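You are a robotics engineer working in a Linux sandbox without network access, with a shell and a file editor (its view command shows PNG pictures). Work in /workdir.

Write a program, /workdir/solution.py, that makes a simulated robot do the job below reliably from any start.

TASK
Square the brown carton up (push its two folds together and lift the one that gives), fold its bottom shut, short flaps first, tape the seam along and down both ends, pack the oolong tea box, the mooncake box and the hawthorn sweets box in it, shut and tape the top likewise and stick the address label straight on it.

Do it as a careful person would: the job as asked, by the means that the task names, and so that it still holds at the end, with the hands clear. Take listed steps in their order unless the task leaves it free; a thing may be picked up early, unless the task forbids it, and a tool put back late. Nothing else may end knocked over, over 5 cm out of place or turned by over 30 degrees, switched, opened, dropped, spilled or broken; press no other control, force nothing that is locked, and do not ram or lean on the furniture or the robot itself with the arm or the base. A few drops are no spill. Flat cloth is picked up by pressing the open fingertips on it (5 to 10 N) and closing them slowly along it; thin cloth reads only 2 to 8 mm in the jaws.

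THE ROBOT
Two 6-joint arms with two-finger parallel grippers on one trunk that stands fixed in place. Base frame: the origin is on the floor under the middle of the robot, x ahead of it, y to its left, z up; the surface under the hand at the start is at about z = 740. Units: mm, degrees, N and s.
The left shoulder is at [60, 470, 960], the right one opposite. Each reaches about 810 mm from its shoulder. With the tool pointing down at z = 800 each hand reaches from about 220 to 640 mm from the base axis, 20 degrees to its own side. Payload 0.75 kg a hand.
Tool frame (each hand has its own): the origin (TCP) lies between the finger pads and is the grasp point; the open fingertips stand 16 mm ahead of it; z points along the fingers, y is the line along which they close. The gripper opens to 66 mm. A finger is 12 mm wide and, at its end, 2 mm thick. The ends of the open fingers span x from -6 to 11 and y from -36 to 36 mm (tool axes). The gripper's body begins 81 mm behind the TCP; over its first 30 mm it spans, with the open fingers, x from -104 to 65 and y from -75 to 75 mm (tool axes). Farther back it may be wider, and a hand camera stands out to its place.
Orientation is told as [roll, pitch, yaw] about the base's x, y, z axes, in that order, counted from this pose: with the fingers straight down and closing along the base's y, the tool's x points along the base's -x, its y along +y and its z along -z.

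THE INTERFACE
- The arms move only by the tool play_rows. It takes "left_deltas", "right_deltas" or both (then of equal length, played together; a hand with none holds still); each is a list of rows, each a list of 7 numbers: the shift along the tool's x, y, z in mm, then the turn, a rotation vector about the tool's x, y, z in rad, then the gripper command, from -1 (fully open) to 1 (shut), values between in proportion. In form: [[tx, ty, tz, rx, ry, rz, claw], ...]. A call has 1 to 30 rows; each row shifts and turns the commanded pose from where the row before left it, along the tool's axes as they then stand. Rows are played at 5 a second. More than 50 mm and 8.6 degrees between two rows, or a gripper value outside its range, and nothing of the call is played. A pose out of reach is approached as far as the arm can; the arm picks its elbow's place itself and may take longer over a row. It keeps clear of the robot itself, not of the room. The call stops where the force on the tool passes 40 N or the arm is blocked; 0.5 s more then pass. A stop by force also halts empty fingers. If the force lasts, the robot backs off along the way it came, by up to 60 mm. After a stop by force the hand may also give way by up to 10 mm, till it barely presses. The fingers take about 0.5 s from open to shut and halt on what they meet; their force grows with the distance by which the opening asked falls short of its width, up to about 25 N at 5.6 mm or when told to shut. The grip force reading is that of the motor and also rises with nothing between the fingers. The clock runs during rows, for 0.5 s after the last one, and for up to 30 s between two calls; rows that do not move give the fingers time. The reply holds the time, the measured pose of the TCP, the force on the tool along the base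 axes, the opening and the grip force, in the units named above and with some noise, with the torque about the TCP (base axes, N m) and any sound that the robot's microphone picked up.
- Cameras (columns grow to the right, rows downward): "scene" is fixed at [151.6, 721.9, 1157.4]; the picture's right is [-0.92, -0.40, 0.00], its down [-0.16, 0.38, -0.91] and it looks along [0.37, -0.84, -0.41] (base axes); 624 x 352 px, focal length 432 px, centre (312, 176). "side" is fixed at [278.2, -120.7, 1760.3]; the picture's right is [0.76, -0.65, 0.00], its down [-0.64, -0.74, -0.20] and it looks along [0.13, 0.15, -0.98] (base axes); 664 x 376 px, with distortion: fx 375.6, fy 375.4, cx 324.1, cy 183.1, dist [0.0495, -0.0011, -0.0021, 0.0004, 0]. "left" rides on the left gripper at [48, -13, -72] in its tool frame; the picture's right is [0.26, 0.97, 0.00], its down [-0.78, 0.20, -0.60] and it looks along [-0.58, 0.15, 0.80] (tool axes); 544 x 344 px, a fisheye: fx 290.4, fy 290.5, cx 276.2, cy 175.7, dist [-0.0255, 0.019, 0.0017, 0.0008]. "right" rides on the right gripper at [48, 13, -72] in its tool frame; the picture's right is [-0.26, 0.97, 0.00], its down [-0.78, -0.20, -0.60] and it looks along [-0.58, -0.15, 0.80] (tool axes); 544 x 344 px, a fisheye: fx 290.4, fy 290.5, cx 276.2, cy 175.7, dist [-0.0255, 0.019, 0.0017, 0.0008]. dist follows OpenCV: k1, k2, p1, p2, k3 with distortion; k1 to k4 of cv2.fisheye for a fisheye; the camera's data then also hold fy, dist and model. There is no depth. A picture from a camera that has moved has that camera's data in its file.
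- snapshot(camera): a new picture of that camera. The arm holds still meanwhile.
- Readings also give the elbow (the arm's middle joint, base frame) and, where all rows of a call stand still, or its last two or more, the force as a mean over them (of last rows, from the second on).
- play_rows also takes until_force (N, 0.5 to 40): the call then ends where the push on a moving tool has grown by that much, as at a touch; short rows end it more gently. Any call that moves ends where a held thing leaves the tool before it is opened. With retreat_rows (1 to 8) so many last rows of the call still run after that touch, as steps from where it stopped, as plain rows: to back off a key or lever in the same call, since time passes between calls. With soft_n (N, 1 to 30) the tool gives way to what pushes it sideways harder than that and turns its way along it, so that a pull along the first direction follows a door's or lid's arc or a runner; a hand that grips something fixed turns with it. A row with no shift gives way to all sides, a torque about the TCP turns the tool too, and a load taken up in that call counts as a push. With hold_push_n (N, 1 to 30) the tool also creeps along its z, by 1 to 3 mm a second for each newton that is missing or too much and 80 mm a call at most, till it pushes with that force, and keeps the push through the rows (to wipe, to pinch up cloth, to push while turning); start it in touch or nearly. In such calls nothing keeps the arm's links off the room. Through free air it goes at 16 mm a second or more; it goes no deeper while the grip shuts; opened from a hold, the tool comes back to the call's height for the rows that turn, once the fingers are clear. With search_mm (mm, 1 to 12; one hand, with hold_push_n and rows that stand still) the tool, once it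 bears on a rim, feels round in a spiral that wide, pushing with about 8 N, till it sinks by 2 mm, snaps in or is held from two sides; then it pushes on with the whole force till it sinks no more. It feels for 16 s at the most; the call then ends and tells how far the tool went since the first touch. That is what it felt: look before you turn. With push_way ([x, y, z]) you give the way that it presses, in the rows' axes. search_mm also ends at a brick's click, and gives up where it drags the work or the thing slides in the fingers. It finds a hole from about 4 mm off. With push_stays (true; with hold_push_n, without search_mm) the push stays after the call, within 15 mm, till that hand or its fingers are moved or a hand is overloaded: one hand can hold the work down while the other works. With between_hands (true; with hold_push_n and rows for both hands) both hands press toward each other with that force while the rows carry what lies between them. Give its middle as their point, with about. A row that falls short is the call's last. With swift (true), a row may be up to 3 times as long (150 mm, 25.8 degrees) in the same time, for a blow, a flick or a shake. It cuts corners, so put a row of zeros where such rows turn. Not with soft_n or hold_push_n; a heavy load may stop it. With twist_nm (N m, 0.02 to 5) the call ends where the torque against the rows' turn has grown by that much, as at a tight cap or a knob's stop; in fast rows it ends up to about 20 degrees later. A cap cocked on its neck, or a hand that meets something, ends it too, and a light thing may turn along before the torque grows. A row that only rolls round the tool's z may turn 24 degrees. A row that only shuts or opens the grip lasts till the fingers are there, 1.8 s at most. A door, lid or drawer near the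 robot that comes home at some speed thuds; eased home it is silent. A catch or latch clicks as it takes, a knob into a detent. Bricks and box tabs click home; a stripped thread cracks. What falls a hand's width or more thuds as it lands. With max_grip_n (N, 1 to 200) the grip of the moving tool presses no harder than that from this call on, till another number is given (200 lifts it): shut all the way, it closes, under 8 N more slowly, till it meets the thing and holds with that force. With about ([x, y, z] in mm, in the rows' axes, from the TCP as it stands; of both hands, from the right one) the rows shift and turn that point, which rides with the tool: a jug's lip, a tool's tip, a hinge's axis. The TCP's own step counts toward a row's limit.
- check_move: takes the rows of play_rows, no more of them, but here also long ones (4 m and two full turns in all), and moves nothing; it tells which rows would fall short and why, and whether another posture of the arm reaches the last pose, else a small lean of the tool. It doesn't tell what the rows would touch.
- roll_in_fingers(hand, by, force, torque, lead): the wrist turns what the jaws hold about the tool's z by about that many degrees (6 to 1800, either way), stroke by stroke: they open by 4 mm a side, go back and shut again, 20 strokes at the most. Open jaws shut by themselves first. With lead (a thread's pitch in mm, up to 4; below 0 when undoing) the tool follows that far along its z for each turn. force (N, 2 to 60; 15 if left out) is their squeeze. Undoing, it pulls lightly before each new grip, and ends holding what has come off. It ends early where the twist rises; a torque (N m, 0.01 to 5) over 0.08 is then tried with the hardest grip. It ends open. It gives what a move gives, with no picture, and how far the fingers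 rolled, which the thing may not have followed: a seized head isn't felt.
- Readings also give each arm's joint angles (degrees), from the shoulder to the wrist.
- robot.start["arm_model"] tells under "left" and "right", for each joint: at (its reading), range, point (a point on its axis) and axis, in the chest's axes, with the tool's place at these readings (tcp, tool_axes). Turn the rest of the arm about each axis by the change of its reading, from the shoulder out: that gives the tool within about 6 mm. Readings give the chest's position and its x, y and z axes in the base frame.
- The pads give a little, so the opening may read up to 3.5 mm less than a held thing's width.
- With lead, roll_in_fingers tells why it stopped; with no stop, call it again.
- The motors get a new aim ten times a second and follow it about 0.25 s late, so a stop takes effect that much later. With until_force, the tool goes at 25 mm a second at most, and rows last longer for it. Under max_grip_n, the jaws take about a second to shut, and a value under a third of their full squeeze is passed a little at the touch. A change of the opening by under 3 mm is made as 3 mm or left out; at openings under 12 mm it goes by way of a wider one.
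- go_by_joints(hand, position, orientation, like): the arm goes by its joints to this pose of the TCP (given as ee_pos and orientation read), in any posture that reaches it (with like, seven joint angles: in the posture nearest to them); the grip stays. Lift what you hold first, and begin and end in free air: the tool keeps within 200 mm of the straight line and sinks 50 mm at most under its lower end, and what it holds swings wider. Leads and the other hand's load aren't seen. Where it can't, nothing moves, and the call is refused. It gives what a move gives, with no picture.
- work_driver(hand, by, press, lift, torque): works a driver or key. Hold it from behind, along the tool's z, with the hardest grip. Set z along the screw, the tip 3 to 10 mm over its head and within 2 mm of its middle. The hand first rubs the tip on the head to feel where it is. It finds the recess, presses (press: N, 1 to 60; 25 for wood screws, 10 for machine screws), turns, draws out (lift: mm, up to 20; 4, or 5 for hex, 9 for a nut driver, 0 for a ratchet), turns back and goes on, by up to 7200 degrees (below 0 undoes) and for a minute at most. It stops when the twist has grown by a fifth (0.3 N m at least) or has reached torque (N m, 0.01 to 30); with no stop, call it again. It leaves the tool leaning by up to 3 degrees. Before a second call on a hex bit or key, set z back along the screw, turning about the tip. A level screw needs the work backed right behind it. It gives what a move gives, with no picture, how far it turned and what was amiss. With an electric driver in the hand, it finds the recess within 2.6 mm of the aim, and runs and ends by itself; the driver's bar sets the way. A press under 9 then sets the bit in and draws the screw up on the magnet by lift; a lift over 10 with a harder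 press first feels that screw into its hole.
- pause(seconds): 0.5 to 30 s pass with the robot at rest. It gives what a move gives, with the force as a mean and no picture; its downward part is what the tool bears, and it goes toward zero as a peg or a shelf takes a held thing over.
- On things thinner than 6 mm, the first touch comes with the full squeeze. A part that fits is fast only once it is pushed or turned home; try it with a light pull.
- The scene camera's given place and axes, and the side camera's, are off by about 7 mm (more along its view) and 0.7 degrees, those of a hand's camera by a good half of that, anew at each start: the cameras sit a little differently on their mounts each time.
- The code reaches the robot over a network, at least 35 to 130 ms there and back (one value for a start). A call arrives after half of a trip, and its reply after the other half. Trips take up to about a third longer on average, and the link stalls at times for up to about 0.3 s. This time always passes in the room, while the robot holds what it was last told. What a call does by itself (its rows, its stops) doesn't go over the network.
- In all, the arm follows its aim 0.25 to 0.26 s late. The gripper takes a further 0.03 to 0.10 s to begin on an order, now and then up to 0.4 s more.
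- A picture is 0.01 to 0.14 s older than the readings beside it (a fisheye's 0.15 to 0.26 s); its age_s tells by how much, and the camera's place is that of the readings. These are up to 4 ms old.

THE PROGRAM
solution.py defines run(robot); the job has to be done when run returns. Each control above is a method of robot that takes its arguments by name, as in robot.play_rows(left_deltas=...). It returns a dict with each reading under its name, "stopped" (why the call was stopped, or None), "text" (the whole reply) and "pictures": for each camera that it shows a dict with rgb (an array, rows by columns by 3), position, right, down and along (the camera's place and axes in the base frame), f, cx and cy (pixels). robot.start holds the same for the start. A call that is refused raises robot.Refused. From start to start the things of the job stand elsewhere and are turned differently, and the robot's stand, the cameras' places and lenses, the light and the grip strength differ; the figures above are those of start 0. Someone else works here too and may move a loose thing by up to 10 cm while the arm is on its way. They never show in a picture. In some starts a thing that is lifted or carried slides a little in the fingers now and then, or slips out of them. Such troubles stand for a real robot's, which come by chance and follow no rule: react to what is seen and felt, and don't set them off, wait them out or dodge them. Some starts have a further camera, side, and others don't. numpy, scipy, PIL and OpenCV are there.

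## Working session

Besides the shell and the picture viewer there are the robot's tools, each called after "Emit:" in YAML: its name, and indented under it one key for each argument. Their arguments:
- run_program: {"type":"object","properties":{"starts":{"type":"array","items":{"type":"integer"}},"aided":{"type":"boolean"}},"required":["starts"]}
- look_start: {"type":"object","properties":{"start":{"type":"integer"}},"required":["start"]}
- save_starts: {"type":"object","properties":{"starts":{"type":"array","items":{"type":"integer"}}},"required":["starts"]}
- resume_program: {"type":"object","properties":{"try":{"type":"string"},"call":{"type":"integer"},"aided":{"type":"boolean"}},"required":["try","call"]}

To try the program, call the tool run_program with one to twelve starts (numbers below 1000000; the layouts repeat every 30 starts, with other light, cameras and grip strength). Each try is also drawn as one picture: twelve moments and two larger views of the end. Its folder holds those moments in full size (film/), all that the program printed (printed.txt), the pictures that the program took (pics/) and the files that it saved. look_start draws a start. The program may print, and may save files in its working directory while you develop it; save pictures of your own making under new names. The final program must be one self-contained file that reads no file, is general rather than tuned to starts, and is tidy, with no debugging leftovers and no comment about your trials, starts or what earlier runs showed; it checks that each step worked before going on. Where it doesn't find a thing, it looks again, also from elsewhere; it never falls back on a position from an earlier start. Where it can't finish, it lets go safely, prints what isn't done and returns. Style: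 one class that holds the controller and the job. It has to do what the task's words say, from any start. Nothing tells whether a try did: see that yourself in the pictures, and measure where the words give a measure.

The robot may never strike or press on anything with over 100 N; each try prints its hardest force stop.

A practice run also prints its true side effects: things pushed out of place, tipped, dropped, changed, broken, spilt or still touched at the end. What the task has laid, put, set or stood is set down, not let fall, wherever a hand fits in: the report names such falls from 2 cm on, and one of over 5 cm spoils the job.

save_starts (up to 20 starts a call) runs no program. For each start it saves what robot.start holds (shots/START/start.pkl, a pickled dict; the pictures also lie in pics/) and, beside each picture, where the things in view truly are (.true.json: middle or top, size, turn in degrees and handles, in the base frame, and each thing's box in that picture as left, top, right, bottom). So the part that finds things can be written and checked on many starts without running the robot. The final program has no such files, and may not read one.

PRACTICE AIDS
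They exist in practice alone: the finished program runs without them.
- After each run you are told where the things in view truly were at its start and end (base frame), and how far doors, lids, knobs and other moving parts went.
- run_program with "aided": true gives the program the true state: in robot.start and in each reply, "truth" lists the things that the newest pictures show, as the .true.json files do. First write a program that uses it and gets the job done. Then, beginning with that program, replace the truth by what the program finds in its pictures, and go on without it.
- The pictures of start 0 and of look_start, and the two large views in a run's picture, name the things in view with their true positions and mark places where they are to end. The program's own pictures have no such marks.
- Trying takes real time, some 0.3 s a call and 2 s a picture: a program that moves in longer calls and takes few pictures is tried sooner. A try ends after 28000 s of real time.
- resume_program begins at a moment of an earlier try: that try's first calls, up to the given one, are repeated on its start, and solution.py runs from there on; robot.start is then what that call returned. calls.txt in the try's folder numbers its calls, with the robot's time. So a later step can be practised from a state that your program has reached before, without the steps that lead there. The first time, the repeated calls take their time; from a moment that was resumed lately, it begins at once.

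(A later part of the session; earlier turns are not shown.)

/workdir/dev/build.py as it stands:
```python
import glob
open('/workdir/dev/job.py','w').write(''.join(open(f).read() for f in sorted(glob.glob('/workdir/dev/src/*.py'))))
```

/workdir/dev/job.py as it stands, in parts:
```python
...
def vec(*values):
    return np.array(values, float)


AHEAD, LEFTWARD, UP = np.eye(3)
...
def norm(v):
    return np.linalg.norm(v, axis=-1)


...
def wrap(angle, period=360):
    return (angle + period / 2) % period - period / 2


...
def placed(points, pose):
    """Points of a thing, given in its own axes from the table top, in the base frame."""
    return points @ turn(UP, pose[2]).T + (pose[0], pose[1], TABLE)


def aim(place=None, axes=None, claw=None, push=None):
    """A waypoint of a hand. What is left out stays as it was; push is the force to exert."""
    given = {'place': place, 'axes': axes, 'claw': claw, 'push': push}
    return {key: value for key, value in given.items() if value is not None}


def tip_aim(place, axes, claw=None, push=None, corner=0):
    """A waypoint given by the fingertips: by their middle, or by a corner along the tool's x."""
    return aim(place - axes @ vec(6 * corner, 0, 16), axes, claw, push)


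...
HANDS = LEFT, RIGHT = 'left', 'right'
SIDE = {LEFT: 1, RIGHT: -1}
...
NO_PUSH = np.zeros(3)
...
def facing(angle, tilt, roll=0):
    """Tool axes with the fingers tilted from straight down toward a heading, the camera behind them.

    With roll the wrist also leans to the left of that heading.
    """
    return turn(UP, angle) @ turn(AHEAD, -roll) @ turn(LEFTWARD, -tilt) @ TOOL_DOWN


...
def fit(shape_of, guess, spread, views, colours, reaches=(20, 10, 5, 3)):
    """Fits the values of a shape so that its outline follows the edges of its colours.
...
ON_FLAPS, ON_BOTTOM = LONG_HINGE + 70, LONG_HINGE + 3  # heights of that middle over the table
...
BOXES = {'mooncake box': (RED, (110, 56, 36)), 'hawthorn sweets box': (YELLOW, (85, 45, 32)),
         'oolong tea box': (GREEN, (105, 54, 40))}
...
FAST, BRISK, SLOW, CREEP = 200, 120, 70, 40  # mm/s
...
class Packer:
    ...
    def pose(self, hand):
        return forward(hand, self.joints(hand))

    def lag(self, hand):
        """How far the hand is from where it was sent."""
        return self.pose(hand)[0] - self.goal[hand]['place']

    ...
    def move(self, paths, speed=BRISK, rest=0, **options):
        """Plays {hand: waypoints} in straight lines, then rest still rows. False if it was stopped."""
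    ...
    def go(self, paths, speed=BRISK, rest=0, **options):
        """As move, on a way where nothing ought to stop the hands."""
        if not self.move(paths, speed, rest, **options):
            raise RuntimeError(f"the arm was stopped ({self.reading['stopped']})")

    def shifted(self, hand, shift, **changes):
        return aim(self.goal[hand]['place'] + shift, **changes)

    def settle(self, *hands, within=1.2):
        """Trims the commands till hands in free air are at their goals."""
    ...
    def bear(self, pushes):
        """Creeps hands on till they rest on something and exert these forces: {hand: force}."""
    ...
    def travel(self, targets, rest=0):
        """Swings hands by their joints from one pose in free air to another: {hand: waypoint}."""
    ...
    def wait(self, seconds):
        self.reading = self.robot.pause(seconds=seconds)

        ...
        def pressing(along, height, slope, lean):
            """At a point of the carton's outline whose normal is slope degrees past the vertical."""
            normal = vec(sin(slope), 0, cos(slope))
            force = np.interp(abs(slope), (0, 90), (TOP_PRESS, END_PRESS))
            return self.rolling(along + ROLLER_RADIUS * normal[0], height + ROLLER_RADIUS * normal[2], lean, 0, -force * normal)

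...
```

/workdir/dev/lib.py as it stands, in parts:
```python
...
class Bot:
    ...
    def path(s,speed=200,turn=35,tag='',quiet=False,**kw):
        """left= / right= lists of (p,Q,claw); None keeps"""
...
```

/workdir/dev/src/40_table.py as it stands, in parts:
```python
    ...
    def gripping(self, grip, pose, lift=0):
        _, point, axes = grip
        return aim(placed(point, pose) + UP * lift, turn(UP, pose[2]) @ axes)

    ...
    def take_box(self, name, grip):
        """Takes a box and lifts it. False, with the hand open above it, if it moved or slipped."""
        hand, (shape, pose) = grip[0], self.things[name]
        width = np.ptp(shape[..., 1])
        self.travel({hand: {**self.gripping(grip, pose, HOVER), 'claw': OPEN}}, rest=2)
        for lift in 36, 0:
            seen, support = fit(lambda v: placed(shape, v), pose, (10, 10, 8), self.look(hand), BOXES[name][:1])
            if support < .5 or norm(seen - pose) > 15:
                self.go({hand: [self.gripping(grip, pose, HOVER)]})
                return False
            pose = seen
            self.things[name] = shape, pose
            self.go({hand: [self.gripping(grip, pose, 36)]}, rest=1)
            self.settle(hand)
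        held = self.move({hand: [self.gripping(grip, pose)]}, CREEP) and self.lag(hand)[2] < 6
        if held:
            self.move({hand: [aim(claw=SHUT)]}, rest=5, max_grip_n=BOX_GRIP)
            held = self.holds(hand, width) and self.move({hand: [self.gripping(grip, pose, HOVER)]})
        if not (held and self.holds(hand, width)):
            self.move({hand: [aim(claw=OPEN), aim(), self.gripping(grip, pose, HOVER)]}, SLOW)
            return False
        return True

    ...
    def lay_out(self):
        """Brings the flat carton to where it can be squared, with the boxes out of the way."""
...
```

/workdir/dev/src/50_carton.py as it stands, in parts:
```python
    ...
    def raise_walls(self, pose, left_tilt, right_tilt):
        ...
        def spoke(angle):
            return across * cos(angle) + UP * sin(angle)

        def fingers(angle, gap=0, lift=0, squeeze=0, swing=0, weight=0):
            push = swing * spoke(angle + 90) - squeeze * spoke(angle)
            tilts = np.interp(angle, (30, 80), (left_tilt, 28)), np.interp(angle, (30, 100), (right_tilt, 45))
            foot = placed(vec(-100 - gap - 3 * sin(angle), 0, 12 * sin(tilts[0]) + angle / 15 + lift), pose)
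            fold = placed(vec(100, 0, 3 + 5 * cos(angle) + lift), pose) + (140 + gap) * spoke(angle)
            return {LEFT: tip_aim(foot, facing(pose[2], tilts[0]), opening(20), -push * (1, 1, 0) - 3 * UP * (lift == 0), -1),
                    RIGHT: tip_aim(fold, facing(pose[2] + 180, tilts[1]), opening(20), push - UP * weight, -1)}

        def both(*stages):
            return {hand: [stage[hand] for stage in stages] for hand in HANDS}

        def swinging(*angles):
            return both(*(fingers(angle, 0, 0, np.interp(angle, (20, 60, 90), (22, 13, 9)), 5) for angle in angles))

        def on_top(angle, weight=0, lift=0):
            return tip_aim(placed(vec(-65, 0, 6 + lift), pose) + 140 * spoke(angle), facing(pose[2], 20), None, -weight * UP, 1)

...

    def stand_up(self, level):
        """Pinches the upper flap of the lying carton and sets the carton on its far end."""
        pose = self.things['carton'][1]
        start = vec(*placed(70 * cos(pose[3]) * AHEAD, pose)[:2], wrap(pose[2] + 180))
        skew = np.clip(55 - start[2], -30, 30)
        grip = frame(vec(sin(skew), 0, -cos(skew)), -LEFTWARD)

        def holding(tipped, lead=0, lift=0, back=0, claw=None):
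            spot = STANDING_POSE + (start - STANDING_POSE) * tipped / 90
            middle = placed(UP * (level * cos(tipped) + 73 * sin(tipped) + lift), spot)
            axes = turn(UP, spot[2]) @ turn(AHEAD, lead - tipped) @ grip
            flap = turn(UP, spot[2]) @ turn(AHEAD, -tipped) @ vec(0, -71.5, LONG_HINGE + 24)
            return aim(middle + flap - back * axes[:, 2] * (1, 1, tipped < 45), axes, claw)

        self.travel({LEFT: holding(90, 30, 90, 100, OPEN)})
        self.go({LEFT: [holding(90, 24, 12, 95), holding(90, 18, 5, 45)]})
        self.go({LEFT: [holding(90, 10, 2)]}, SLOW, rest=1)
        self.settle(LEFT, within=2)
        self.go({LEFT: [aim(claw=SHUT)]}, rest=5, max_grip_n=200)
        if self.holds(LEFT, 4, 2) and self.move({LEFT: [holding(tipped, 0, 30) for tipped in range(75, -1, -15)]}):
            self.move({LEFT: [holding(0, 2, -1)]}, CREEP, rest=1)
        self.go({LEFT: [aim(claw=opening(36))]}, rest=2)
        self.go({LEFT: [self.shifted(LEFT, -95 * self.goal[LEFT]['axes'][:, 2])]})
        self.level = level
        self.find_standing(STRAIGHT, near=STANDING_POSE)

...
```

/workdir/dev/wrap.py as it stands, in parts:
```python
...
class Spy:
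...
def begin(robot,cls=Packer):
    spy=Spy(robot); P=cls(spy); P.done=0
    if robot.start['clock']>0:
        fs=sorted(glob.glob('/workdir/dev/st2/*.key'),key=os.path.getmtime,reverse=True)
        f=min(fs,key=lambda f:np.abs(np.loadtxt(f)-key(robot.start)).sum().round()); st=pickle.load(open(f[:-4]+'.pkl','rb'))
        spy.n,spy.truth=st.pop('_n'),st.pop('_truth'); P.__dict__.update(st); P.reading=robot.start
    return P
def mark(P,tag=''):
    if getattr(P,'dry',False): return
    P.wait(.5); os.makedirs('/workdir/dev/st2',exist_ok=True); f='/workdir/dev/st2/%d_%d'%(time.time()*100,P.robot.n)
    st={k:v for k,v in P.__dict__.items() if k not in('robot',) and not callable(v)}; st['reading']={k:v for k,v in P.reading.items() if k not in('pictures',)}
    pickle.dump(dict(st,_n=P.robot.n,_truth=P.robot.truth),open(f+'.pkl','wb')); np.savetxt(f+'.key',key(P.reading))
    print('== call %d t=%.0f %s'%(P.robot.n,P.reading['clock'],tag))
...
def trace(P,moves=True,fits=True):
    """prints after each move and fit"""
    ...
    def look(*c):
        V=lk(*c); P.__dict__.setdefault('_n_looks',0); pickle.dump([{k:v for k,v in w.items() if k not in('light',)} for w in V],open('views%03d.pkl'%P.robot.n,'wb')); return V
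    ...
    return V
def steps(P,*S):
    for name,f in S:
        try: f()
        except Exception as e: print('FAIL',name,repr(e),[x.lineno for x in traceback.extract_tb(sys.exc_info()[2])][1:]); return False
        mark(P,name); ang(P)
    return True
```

```bash
cd /workdir; head -c 7000 runs/048_start7/printed.txt | cut -c1-150 | grep -v "^      T" | head -70
```

```text
    fit find_flat [424.1  49.1  93.3] 0.63
    fit find_flat [424.1  48.5 272.5] 0.63
    calib 0.98
    fit find_flat [422.   36.6  92.7] 0.84
    fit find_flat [422.1  36.2 272.1] 0.99
    fit find_gun [436.4 356.6  12.9] 0.65
    fit find_feeder [ 647.4 -284.    11. ] 0.98
    fit find_box [ 456.3 -356.4   75.8] 0.94
    fit find_box [ 318.2 -436.6   93.5] 0.84
    fit find_box [ 335.4 -269.3   60.2] 0.93
== call 36 t=46 survey
    fit take_box [ 333.9 -271.3   59.5] 0.81
    fit take_box [ 328.4 -269.3   59.9] 0.49
    fit find_box [ 335.5 -269.3   60. ] 0.92
    fit take_box [ 334.  -271.4   59.6] 0.84
    fit take_box [ 340.4 -272.8   59.7] 0.41
    fit find_box [ 335.7 -269.2   60.1] 0.94
    fit take_box [ 334.  -271.1   59.5] 0.80
    fit take_box [ 340.  -273.    59.8] 0.41
    fit find_box [ 335.3 -269.3   60.1] 0.93
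    fit take_box [ 333.6 -271.1   59.4] 0.82
    fit take_box [ 325.6 -273.8   59.9] 0.51
    fit find_flat [422.   36.7  93.1] 0.93
    fit find_flat [422.1  36.5 272.1] 0.99
    fit find_gun [435.7 362.7  12.3] 0.76
    fit find_feeder [ 646.7 -283.9   10.9] 0.96
    fit find_box [ 456.2 -358.6   76.4] 0.88
    fit find_box [ 318.7 -435.9   94.5] 0.67
    fit find_box [ 315.  -399.1   85.6] 0.44
    fit find_box [ 312.7 -322.6  101.3] 0.22
    fit find_box [ 292.8 -270.2  118.3] 0.87
== call 99 t=115 lay
    fit find_flat [422.1  36.5  93.1] 0.93
    fit find_flat [422.2  36.4 272.1] 0.99
    fit find_gun [435.5 362.8  12.4] 0.73
    fit find_feeder [ 647.  -283.8   11.1] 0.96
    fit find_box [ 456.3 -359.3   76.4] 0.86
    fit find_box [ 318.6 -433.9   94.9] 0.61
    fit find_box [ 314.7 -398.6   85.5] 0.41
    fit find_box [ 312.  -323.2   82.3] 0.23
    fit find_box [ 292.9 -270.3  118. ] 0.85
  #105 raise_walls:1103 l 415 230 858 lag 0 -0 1 F -4 1 1 w 20.2 || r 432 -161 857 lag 2 1 0 F -4 -2 1 w 25.0
  #106 raise_walls:1104 l 415 230 772 lag -0 -0 0 F -0 -0 1 w 20.2 || r 430 -162 771 lag 1 0 0 F -3 -2 2 w 19.2
  #107 raise_walls:1106 l 413 211 757 lag -2 -5 -0 F -4 25 4 w 20.2 || r 430 -145 758 lag 1 4 1 F -3 -28 7 w 19.2
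  #108 raise_walls:1108 l 413 212 757 lag -2 -5 -2 F -1 21 -2 w 20.2 || r 428 -133 812 lag -1 5 3 F -1 -21 4 w 19.2
  #109 raise_walls:1109 l 415 230 757 lag -1 8 -7 F 4 12 -4 w 20.2 || r 423 24 891 lag 1 -1 6 F -10 -16 16 w 19.8
  #110 raise_walls:1110 l 416 204 923 lag 0 -1 -1 F -3 2 -1 w 20.2
  #111 raise_walls:1112 l 411 206 887 lag -4 1 -12 F 1 -1 4 w 20.2
  #112 raise_walls:1113 r 429 -94 981 lag 2 1 -4 F 5 3 0 w 19.2
  #113 raise_walls:1114 l 407 274 849 lag -7 4 -13 F 0 -1 2 w 20.2
  #115 raise_walls:1116 l 419 175 979 lag 2 -1 -4 F -1 -0 -4 w 20.2
    fit find_carton [424.  111.8 -85.9 105.6] 0.34
    fit find_carton [418.4 203.9 -87.   46. ] 0.87
  #121 raise_walls:1103 l 409 331 860 lag -3 1 0 F 1 -0 2 w 20.2 || r 429 -17 967 lag -1 0 0 F -5 -4 -1 w 33.0
   !!#122 ['stopped in row 5 (left hand): the force on the tool passed its limit at 46 N (the readings are from after the stop); the commanded pose is
  #122 raise_walls:1104 l 423 327 803 lag 0 0 0 F 0 -1 6 w 20.2 || r 429 -16 886 lag 0 0 0 F -0 1 -1 w 20.2
FAIL square RuntimeError('the arm was stopped (stopped in row 5 (left hand): the force on the tool passed its limit at 46 N (the readings are from aft
```

```bash
cd /workdir; python3 - <<'E'
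def sub(f,a,b,n=1):
    s=open(f).read(); assert a in s,(f,a); open(f,'w').write(s.replace(a,b,n))
F='dev/src/50_carton.py'
s=open(F).read()
i=s.index('        def on_top('); j=s.index('    def stand_up(')
s=s[:i]+'''        def pressing(hand, first, angles, weight):
            """From where a hand is, at the first angle, along the arc of the upper wall."""
            origin = self.pose(hand)[0] - 140 * spoke(first)
            return [aim(origin + 140 * spoke(angle), push=-weight * UP) for angle in angles]

        self.travel(fingers(start, 14, 100))
        self.go(both(fingers(start, 14, 15)), rest=1)
        self.settle(*HANDS, within=2)
        self.go(both(fingers(start, 14, weight=3), fingers(start, squeeze=6, weight=3),
                     fingers(start, squeeze=22 if start < 20 else 12, weight=2)), CREEP, rest=1)
        raised = self.move(swinging(start + 6, start + 14, start + 22), CREEP, rest=1) and norm(self.lag(RIGHT)) < 22
        if raised and self.move(swinging(*np.linspace(min(start + 30, 100), 100, 8)), SLOW, rest=1):
            self.move({LEFT: [aim(self.pose(LEFT)[0] + step * (UP - 2 * across), push=NO_PUSH) for step in (0, 4, 12)],
                       RIGHT: pressing(RIGHT, 100, (100, 108, 116), 14)}, CREEP)
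            above = tip_aim(placed(vec(-100, 0, 160), pose), facing(pose[2], 20))
            self.go({LEFT: [self.shifted(LEFT, 160 * UP - 85 * across), above]})
            self.go({LEFT: [self.shifted(LEFT, -25 * UP)]}, CREEP)
            self.bear({LEFT: -10 * UP})
            self.go({RIGHT: [aim(push=NO_PUSH), self.shifted(RIGHT, 100 * UP + 120 * across)]})
            self.move({LEFT: pressing(LEFT, 118, (124, 130, 135), 14)}, SLOW)
            self.bear({LEFT: -18 * UP})
            self.wait(14)
            self.move({LEFT: [*pressing(LEFT, 135, (125, 112, 100), 5), aim(push=NO_PUSH)]}, SLOW)
            self.go({LEFT: [self.shifted(LEFT, 30 * UP + 15 * across), self.shifted(LEFT, 90 * UP)]})
        else:
            self.move({hand: [self.shifted(hand, 15 * UP - 30 * SIDE[hand] * across, push=NO_PUSH),
                              self.shifted(hand, 120 * UP - 60 * SIDE[hand] * across)] for hand in HANDS}, SLOW)

'''+s[j:]
open(F,'w').write(s)
F='dev/src/40_table.py'
s=open(F).read()
i=s.index('        for lift in 36, 0:'); j=s.index('        held = self.move(')
s=s[:i]+'''        seen, support = fit(lambda v: placed(shape, v), pose, (10, 10, 8), self.look(hand), BOXES[name][:1])
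        if support < .5 or norm(seen - pose) > 15:
            return False
        self.things[name] = shape, pose = shape, seen
        self.go({hand: [self.gripping(grip, pose, 30)]}, rest=1)
        self.settle(hand)
'''+s[j:]
open(F,'w').write(s)
sub('dev/wrap.py',"def steps(P,*S):\n    for name,f in S:","def steps(P,*S):\n    for name,f in S:\n        if name=='lay': P.lay_out(); P.lay_out=lambda:0; mark(P,name); continue")
E
python3 dev/build.py; python3 dev/dry3.py 7 | head -1
cat > solution.py <<'E'
import sys; sys.path.insert(0,'/workdir/dev')
from wrap import *
def run(robot):
    P=begin(robot); trace(P,('drag','raise_walls','stand_up','place_carton')); P.lay_out=lambda:0
    steps(P,('square',P.square),('stand',lambda:P.stand_up(ON_FLAPS)),('place',P.place_carton))
E
```

```text
7 square t=49 calls 15 pics 4 arms 78 joint 23 q6 34 room 6 <square.raise_walls ('l', 46, array([393., 328., 804.]))>
```

Emit:
resume_program:
  try: "048_start7"
  call: 99
  aided: true

```text
start 7: the program ran to its end; ended at 152 s after 21 calls; force stops 1, the hardest at 40 N; side effects: parcel back is still touched; picture: runs/049_start7/film.png
truly, at the start (base frame, mm): brown carton middle [420.0, 109.0, 742.0], turned -88.0 degrees; oolong tea box middle [336.0, -268.0, 760.0], turned 60.0 degrees; brown carton inside top [375.0, 107.0, 813.0], turned -88.0 degrees; mooncake box middle [459.0, -354.0, 758.0], turned 76.0 degrees; hawthorn sweets box middle [320.0, -436.0, 756.0], turned -87.0 degrees; address label middle [651.0, -282.0, 815.0], turned -79.0 degrees; brown carton left bottom flap middle [336.0, 135.0, 748.0], turned to 0.0 degrees (shut 90.0, open 0.0); brown carton front bottom flap middle [334.0, 105.0, 742.0], turned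 to 0.0 degrees (shut 90.0, open 0.0); brown carton left wall middle [419.0, 139.0, 748.0], turned to 2.0 degrees (shut 90.0, open 0.0); brown carton back bottom flap middle [339.0, -35.0, 751.0], turned to 0.0 degrees (shut 90.0, open 0.0); brown carton back wall middle [426.0, -31.0, 751.0], turned to 178.0 degrees (shut 90.0, open 0.0); brown carton right bottom flap middle [345.0, -65.0, 744.0], turned to -0.0 degrees (shut 90.0, open 0.0); brown carton left top flap middle [501.0, 142.0, 748.0], turned to 0.0 degrees (shut 90.0, open 0.0); brown carton front top flap middle [506.0, 112.0, 742.0], turned to 0.0 degrees (shut 90.0, open 0.0); brown carton right wall middle [427.0, -62.0, 744.0], turned to 2.0 degrees (shut 90.0, open 0.0); brown carton back top flap middle [512.0, -28.0, 751.0], turned to 0.0 degrees (shut 90.0, open 0.0)
truly, at the end (base frame, mm): brown carton middle [417.0, 64.0, 835.0], turned -87.0 degrees; oolong tea box middle [294.0, -269.0, 760.0], turned 119.0 degrees; brown carton inside top [370.0, 128.0, 863.0], turned -87.0 degrees; mooncake box middle [459.0, -354.0, 758.0], turned 76.0 degrees; hawthorn sweets box middle [320.0, -436.0, 756.0], turned -87.0 degrees; address label middle [651.0, -282.0, 815.0], turned -79.0 degrees; brown carton left wall middle [412.0, 175.0, 742.0], turned to 112.9 degrees (shut 90.0, open 0.0); brown carton back wall middle [411.0, 207.0, 836.0], turned to 67.1 degrees (shut 90.0, open 0.0); brown carton left bottom flap middle [330.0, 171.0, 742.0], turned to 0.0 degrees (shut 90.0, open 0.0); brown carton back bottom flap middle [325.0, 203.0, 836.0], turned to 0.0 degrees (shut 90.0, open 0.0); brown carton left top flap middle [495.0, 178.0, 742.0], turned to 0.0 degrees (shut 90.0, open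 0.0); red tape gun middle [436.0, 356.0, 769.0], turned 12.0 degrees; brown carton back top flap middle [497.0, 211.0, 836.0], turned to 0.0 degrees (shut 90.0, open 0.0); brown carton right wall middle [416.0, 97.0, 930.0], turned to 112.9 degrees (shut 90.0, open 0.0); brown carton right top flap middle [498.0, 100.0, 930.0], turned to 0.0 degrees (shut 90.0, open 0.0); brown carton right bottom flap middle [333.0, 93.0, 930.0], turned to 0.0 degrees (shut 90.0, open 0.0)
truly, parts that move: brown carton left bottom flap turns from 90 (shut) to 0 (open) degrees: 0 at the start, -0.1 to 0 on the way, 0 at the end; brown carton front bottom flap turns from 90 (shut) to 0 (open) degrees: 0 at the start, 0 to 0 on the way, 0 at the end; brown carton left wall turns from 90 (shut) to 0 (open) degrees: 2 at the start, 2 to 135 on the way, 112.9 at the end; brown carton back bottom flap turns from 90 (shut) to 0 (open) degrees: 0 at the start, 0 to 0 on the way, 0 at the end; brown carton back wall turns from 90 (shut) to 0 (open) degrees: 178 at the start, 45 to 178 on the way, 67.1 at the end; brown carton right bottom flap turns from 90 (shut) to 0 (open) degrees: -0 at the start, -0 to -0 on the way, 0 at the end; brown carton left top flap turns from 90 (shut) to 0 (open) degrees: 0 at the start, -0.1 to 0 on the way, 0 at the end; brown carton front top flap turns from 90 (shut) to 0 (open) degrees: 0 at the start, 0 to 0 on the way, 0 at the end
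 -1 -3 -1 F 1 -1 2 w 20.2
      T [418.0, 82.0, 742.0] -87.0 0 kb=0 kt=0 kw=50 fb=0 ft=0 lb=0 lt=0 lw=129 rb=0 rt=0 rw=129
  #109 raise_walls:1114 l 410 212 878 lag -5 -0 -11 F -1 -0 2 w 20.2
      T [418.0, 82.0, 742.0] -87.0 0 kb=0 kt=0 kw=50 fb=0 ft=0 lb=0 lt=0 lw=129 rb=0 rt=0 rw=129
  #110 raise_walls:1114 l 410 213 869 lag -5 1 -9 F 0 1 5 w 20.2
      T [418.0, 80.0, 742.0] -88.0 0 kb=0 kt=0 kw=48 fb=0 ft=0 lb=0 lt=0 lw=131 rb=0 rt=0 rw=131
  #111 raise_walls:1114 l 410 213 860 lag -5 1 -9 F 2 1 4 w 20.2
      T [416.0, 69.0, 746.0] -88.0 3 kb=0 kt=0 kw=45 fb=0 ft=0 lb=0 lt=0 lw=135 rb=0 rt=0 rw=135
  #112 raise_walls:1114 l 412 213 859 lag -3 1 -1 F -4 7 18 w 19.8
      T [417.0, 67.0, 747.0] -89.0 3 kb=0 kt=0 kw=45 fb=0 ft=0 lb=0 lt=0 lw=135 rb=0 rt=0 rw=135
  #113 raise_walls:1114 l 413 213 859 lag -3 1 0 F -5 7 21 w 19.8
      T [417.0, 67.0, 747.0] -89.0 3 kb=0 kt=0 kw=45 fb=0 ft=0 lb=0 lt=0 lw=135 rb=0 rt=0 rw=135
  #114 raise_walls:1115 r 426 -63 976 lag 2 1 -6 F 4 4 0 w 19.2
      T [420.0, 53.0, 767.0] -88.0 15 kb=0 kt=0 kw=45 fb=0 ft=0 lb=0 lt=0 lw=135 rb=0 rt=0 rw=135
  #115 raise_walls:1116 l 403 250 809 lag -7 2 -14 F 0 -0 2 w 20.2
      T [417.0, 83.0, 836.0] -86.0 69 kb=0 kt=0 kw=68 fb=0 ft=0 lb=0 lt=0 lw=111 rb=0 rt=0 rw=111
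  #116 raise_walls:1117 l 401 252 792 lag -10 4 -16 F 1 1 2 w 20.2
      T [418.0, 76.0, 835.0] -86.0 67 kb=0 kt=0 kw=66 fb=0 ft=0 lb=0 lt=0 lw=113 rb=0 rt=0 rw=113
  #117 raise_walls:1117 l 400 253 776 lag -11 5 -17 F 1 0 2 w 20.2
      T [417.0, 70.0, 835.0] -87.0 67 kb=0 kt=0 kw=66 fb=0 ft=0 lb=0 lt=0 lw=113 rb=0 rt=0 rw=113
  #118 raise_walls:1117 l 400 254 759 lag -11 6 -17 F 1 0 2 w 20.2
      T [417.0, 64.0, 835.0] -87.0 67 kb=0 kt=0 kw=66 fb=0 ft=0 lb=0 lt=0 lw=113 rb=0 rt=0 rw=113
  #119 raise_walls:1117 l 401 254 756 lag -10 6 -3 F -14 13 34 w 17.3
      T [417.0, 64.0, 835.0] -87.0 67 kb=0 kt=0 kw=67 fb=0 ft=0 lb=0 lt=0 lw=112 rb=0 rt=0 rw=112
   !!#120 ['stopped in row 1 (left hand): the force on the tool passed its limit at 40 N (the readings are from after the stop); the commanded pose is now the measured one']
  #120 raise_walls:1117 l 400 254 757 lag 0 0 0 F -5 2 11 w 18.9
      T [417.0, 64.0, 835.0] -87.0 67 kb=0 kt=0 kw=67 fb=0 ft=0 lb=0 lt=0 lw=112 rb=0 rt=0 rw=112
FAIL square RuntimeError('the arm was stopped (stopped in row 1 (left hand): the force on the tool passed its limit at 40 N (the readings are from after the stop); the commanded pose is now the measured one)') [1067, 1117, 626, 605]
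```

```bash
cd /workdir; ls; wc -l dev/src/*.py dev/*.py; cat solution.py; cat dev/wrap.py
```

```text
dev
pics
runs
shots
solution.py
start0
v
   190 dev/src/00_base.py
   219 dev/src/10_vision.py
    78 dev/src/20_things.py
   285 dev/src/30_core.py
   262 dev/src/40_table.py
   237 dev/src/50_carton.py
   119 dev/src/60_tape.py
     2 dev/build.py
    24 dev/camerr.py
    52 dev/design.py
    35 dev/dry.py
    79 dev/dry2.py
    15 dev/dry3.py
    23 dev/errfit.py
    24 dev/geo.py
  1390 dev/job.py
    22 dev/lay.py
    18 dev/lay2.py
   216 dev/lib.py
     8 dev/mont.py
    50 dev/pnp.py
     8 dev/t.py
    22 dev/viz.py
    93 dev/wrap.py
  3471 total
import sys; sys.path.insert(0,'/workdir/dev')
from wrap import *
def run(robot):
    P=begin(robot); trace(P,('drag','raise_walls','stand_up','place_carton')); P.lay_out=lambda:0
    steps(P,('square',P.square),('stand',lambda:P.stand_up(ON_FLAPS)),('place',P.place_carton))
"""dev wrapper: state saving for resume, truth, pictures"""
import sys,os,pickle,glob,time,traceback; sys.path.insert(0,'/workdir/dev')
import job; from job import *
np.set_printoptions(precision=1,suppress=True,linewidth=170)
class Spy:
    def __init__(s,robot): s.r=robot; s.start=robot.start; s.Refused=robot.Refused; s.n=0; s.truth={}; s.last=robot.start; s.note(robot.start)
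    def note(s,r):
        for t in r.get('truth',[]): s.truth[t['name']]=t
        if 'left_ee_pos' in r: s.last=r
    def __getattr__(s,k):
        def call(**kw):
            r=getattr(s.r,k)(**kw); s.n+=1; s.note(r)
            if k!='snapshot':
                odd=[l[:200] for l in r['text'].split('\n') if l and not l.startswith(('left_','right_','clock','chest','left joints','right joints','stops so far'))]
                if odd: print('   !!#%d'%s.n,odd)
            return r
        return call
def key(r): return np.r_[r['clock']*8,np.array(r['left_ee_pos'])+r['right_ee_pos'],r['left_joint angles']]
def begin(robot,cls=Packer):
    spy=Spy(robot); P=cls(spy); P.done=0
    if robot.start['clock']>0:
        fs=sorted(glob.glob('/workdir/dev/st2/*.key'),key=os.path.getmtime,reverse=True)
        f=min(fs,key=lambda f:np.abs(np.loadtxt(f)-key(robot.start)).sum().round()); st=pickle.load(open(f[:-4]+'.pkl','rb'))
        spy.n,spy.truth=st.pop('_n'),st.pop('_truth'); P.__dict__.update(st); P.reading=robot.start
    return P
def mark(P,tag=''):
    if getattr(P,'dry',False): return
    P.wait(.5); os.makedirs('/workdir/dev/st2',exist_ok=True); f='/workdir/dev/st2/%d_%d'%(time.time()*100,P.robot.n)
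    st={k:v for k,v in P.__dict__.items() if k not in('robot',) and not callable(v)}; st['reading']={k:v for k,v in P.reading.items() if k not in('pictures',)}
    pickle.dump(dict(st,_n=P.robot.n,_truth=P.robot.truth),open(f+'.pkl','wb')); np.savetxt(f+'.key',key(P.reading))
    print('== call %d t=%.0f %s'%(P.robot.n,P.reading['clock'],tag))
def show(P,tag='',hs=HANDS):
    f=lambda v:' '.join('%.0f'%x for x in v)
    print('  #%d'%P.robot.n,tag,' || '.join('%s %s lag %s F %s w %.1f'%(h[0],f(P.pose(h)[0]),f(P.lag(h)),f(P.reading.get(h+'_mean force',P.reading[h+'_wrist_force'])),P.width(h)) for h in hs))
def ang(P):
    T=P.robot.truth; c=T.get('brown carton',{})
    print('      T',c.get('centre'),c.get('yaw'),c.get('tilt'),' '.join(''.join(w[0] if w!='back' else 'k' for w in n.split()[2:] if w!='flap')+'=%d'%t['now'] for n,t in sorted(T.items()) if 'now' in t))
def tell(P,*keys):
    for n,t in P.robot.truth.items():
        if any(k in n for k in keys) and 'goal' not in n: print('      T',n.replace('brown carton ',''),t.get('centre',t.get('top')),*[f'{k}={t[k]}' for k in('yaw','tilt','now','foot_top_z') if k in t])
def trueflat(P):
    from pnp import truepose
    v=truepose(P.robot.truth); return vec(*(v[:2]+70*heading(v[2])[:2]),v[2])
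def draw(views,shape,colours=None,name=None,cols=4,w=460):
    ims=[]
    for v in views:
        im=cv2.resize(v['rgb'][...,::-1],None,fx=2,fy=2)
        for s in (shape if isinstance(shape,list) else [shape]):
            for u in outline(v,s)[1]: cv2.circle(im,tuple(np.int32((u+.25)*2*16)),24,(255,0,255),-1,cv2.LINE_AA,4)
        ims.append(cv2.resize(im,(w,w*344//544),interpolation=cv2.INTER_AREA))
    ims+=[ims[0]*0]*(-len(ims)%cols); cv2.imwrite(name,np.vstack([np.hstack(ims[i:i+cols]) for i in range(0,len(ims),cols)]))
PAL=np.array([(150,200,150),(60,100,150),(0,140,255),(0,255,255),(0,0,255),(0,130,0),(128,128,128),(0,0,0),(255,255,255)],np.uint8)
def crops(views,shape,name,size=220,cols=6,classes=True,pad=20):
    ims=[]
    for v in views:
        px=project(v,shape.reshape(-1,3)); c=(px.max(0)+px.min(0))/2; r=np.ptp(px,axis=0).max()/2+pad
        if not(0<c[0]<v['rgb'].shape[1] and 0<c[1]<v['rgb'].shape[0]): continue
        k=size/(2*r); M=np.array([[k,0,size/2-k*c[0]],[0,k,size/2-k*c[1]]])
        for src in (v['rgb'][...,::-1],PAL[v['colour']])[:1+classes]:
            im=cv2.warpAffine(src,M,(size,size))
            for u in outline(v,shape)[1]: cv2.circle(im,tuple(np.int32((M@np.r_[u,1])*16)),20,(255,0,255),-1,cv2.LINE_AA,4)
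            ims.append(im)
    ims+=[ims[0]*0]*(-len(ims)%cols); cv2.imwrite(name,np.vstack([np.hstack(ims[i:i+cols]) for i in range(0,len(ims),cols)]))
def trace(P,moves=True,fits=True):
    """prints after each move and fit"""
    real=job.fit; mv=P.move
    def f(*a,**k):
        r=real(*a,**k)
        if len(r[0])<10: print('    fit',sys._getframe(1).f_code.co_qualname.split('.')[1],r[0],'%.2f'%r[1])
        else: print('    calib %.2f'%r[1])
        return r
    if fits: job.fit=f
    def m(paths,*a,**k):
        r=mv(paths,*a,**k); fr=sys._getframe(1)
        while fr.f_code.co_name in('go','settle','bear','travel'): name=fr.f_code.co_name; fr=fr.f_back
        if P.verbose and (P.verbose is True or fr.f_code.co_name in P.verbose): show(P,'%s:%d'%(fr.f_code.co_name[:12],fr.f_lineno),list(paths)); P.extra()
        return r
    P.move=m; P.verbose=moves; P.extra=lambda:ang(P)
    lk=P.look
    def look(*c):
        V=lk(*c); P.__dict__.setdefault('_n_looks',0); pickle.dump([{k:v for k,v in w.items() if k not in('light',)} for w in V],open('views%03d.pkl'%P.robot.n,'wb')); return V
    P.look=look
def loadviews(f):
    V=pickle.load(open(f,'rb'))
    for v in V: sort_colours(v,None)
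    return V
def steps(P,*S):
    for name,f in S:
        if name=='lay': P.lay_out(); P.lay_out=lambda:0; mark(P,name); continue
        try: f()
        except Exception as e: print('FAIL',name,repr(e),[x.lineno for x in traceback.extract_tb(sys.exc_info()[2])][1:]); return False
        mark(P,name); ang(P)
    return True
```

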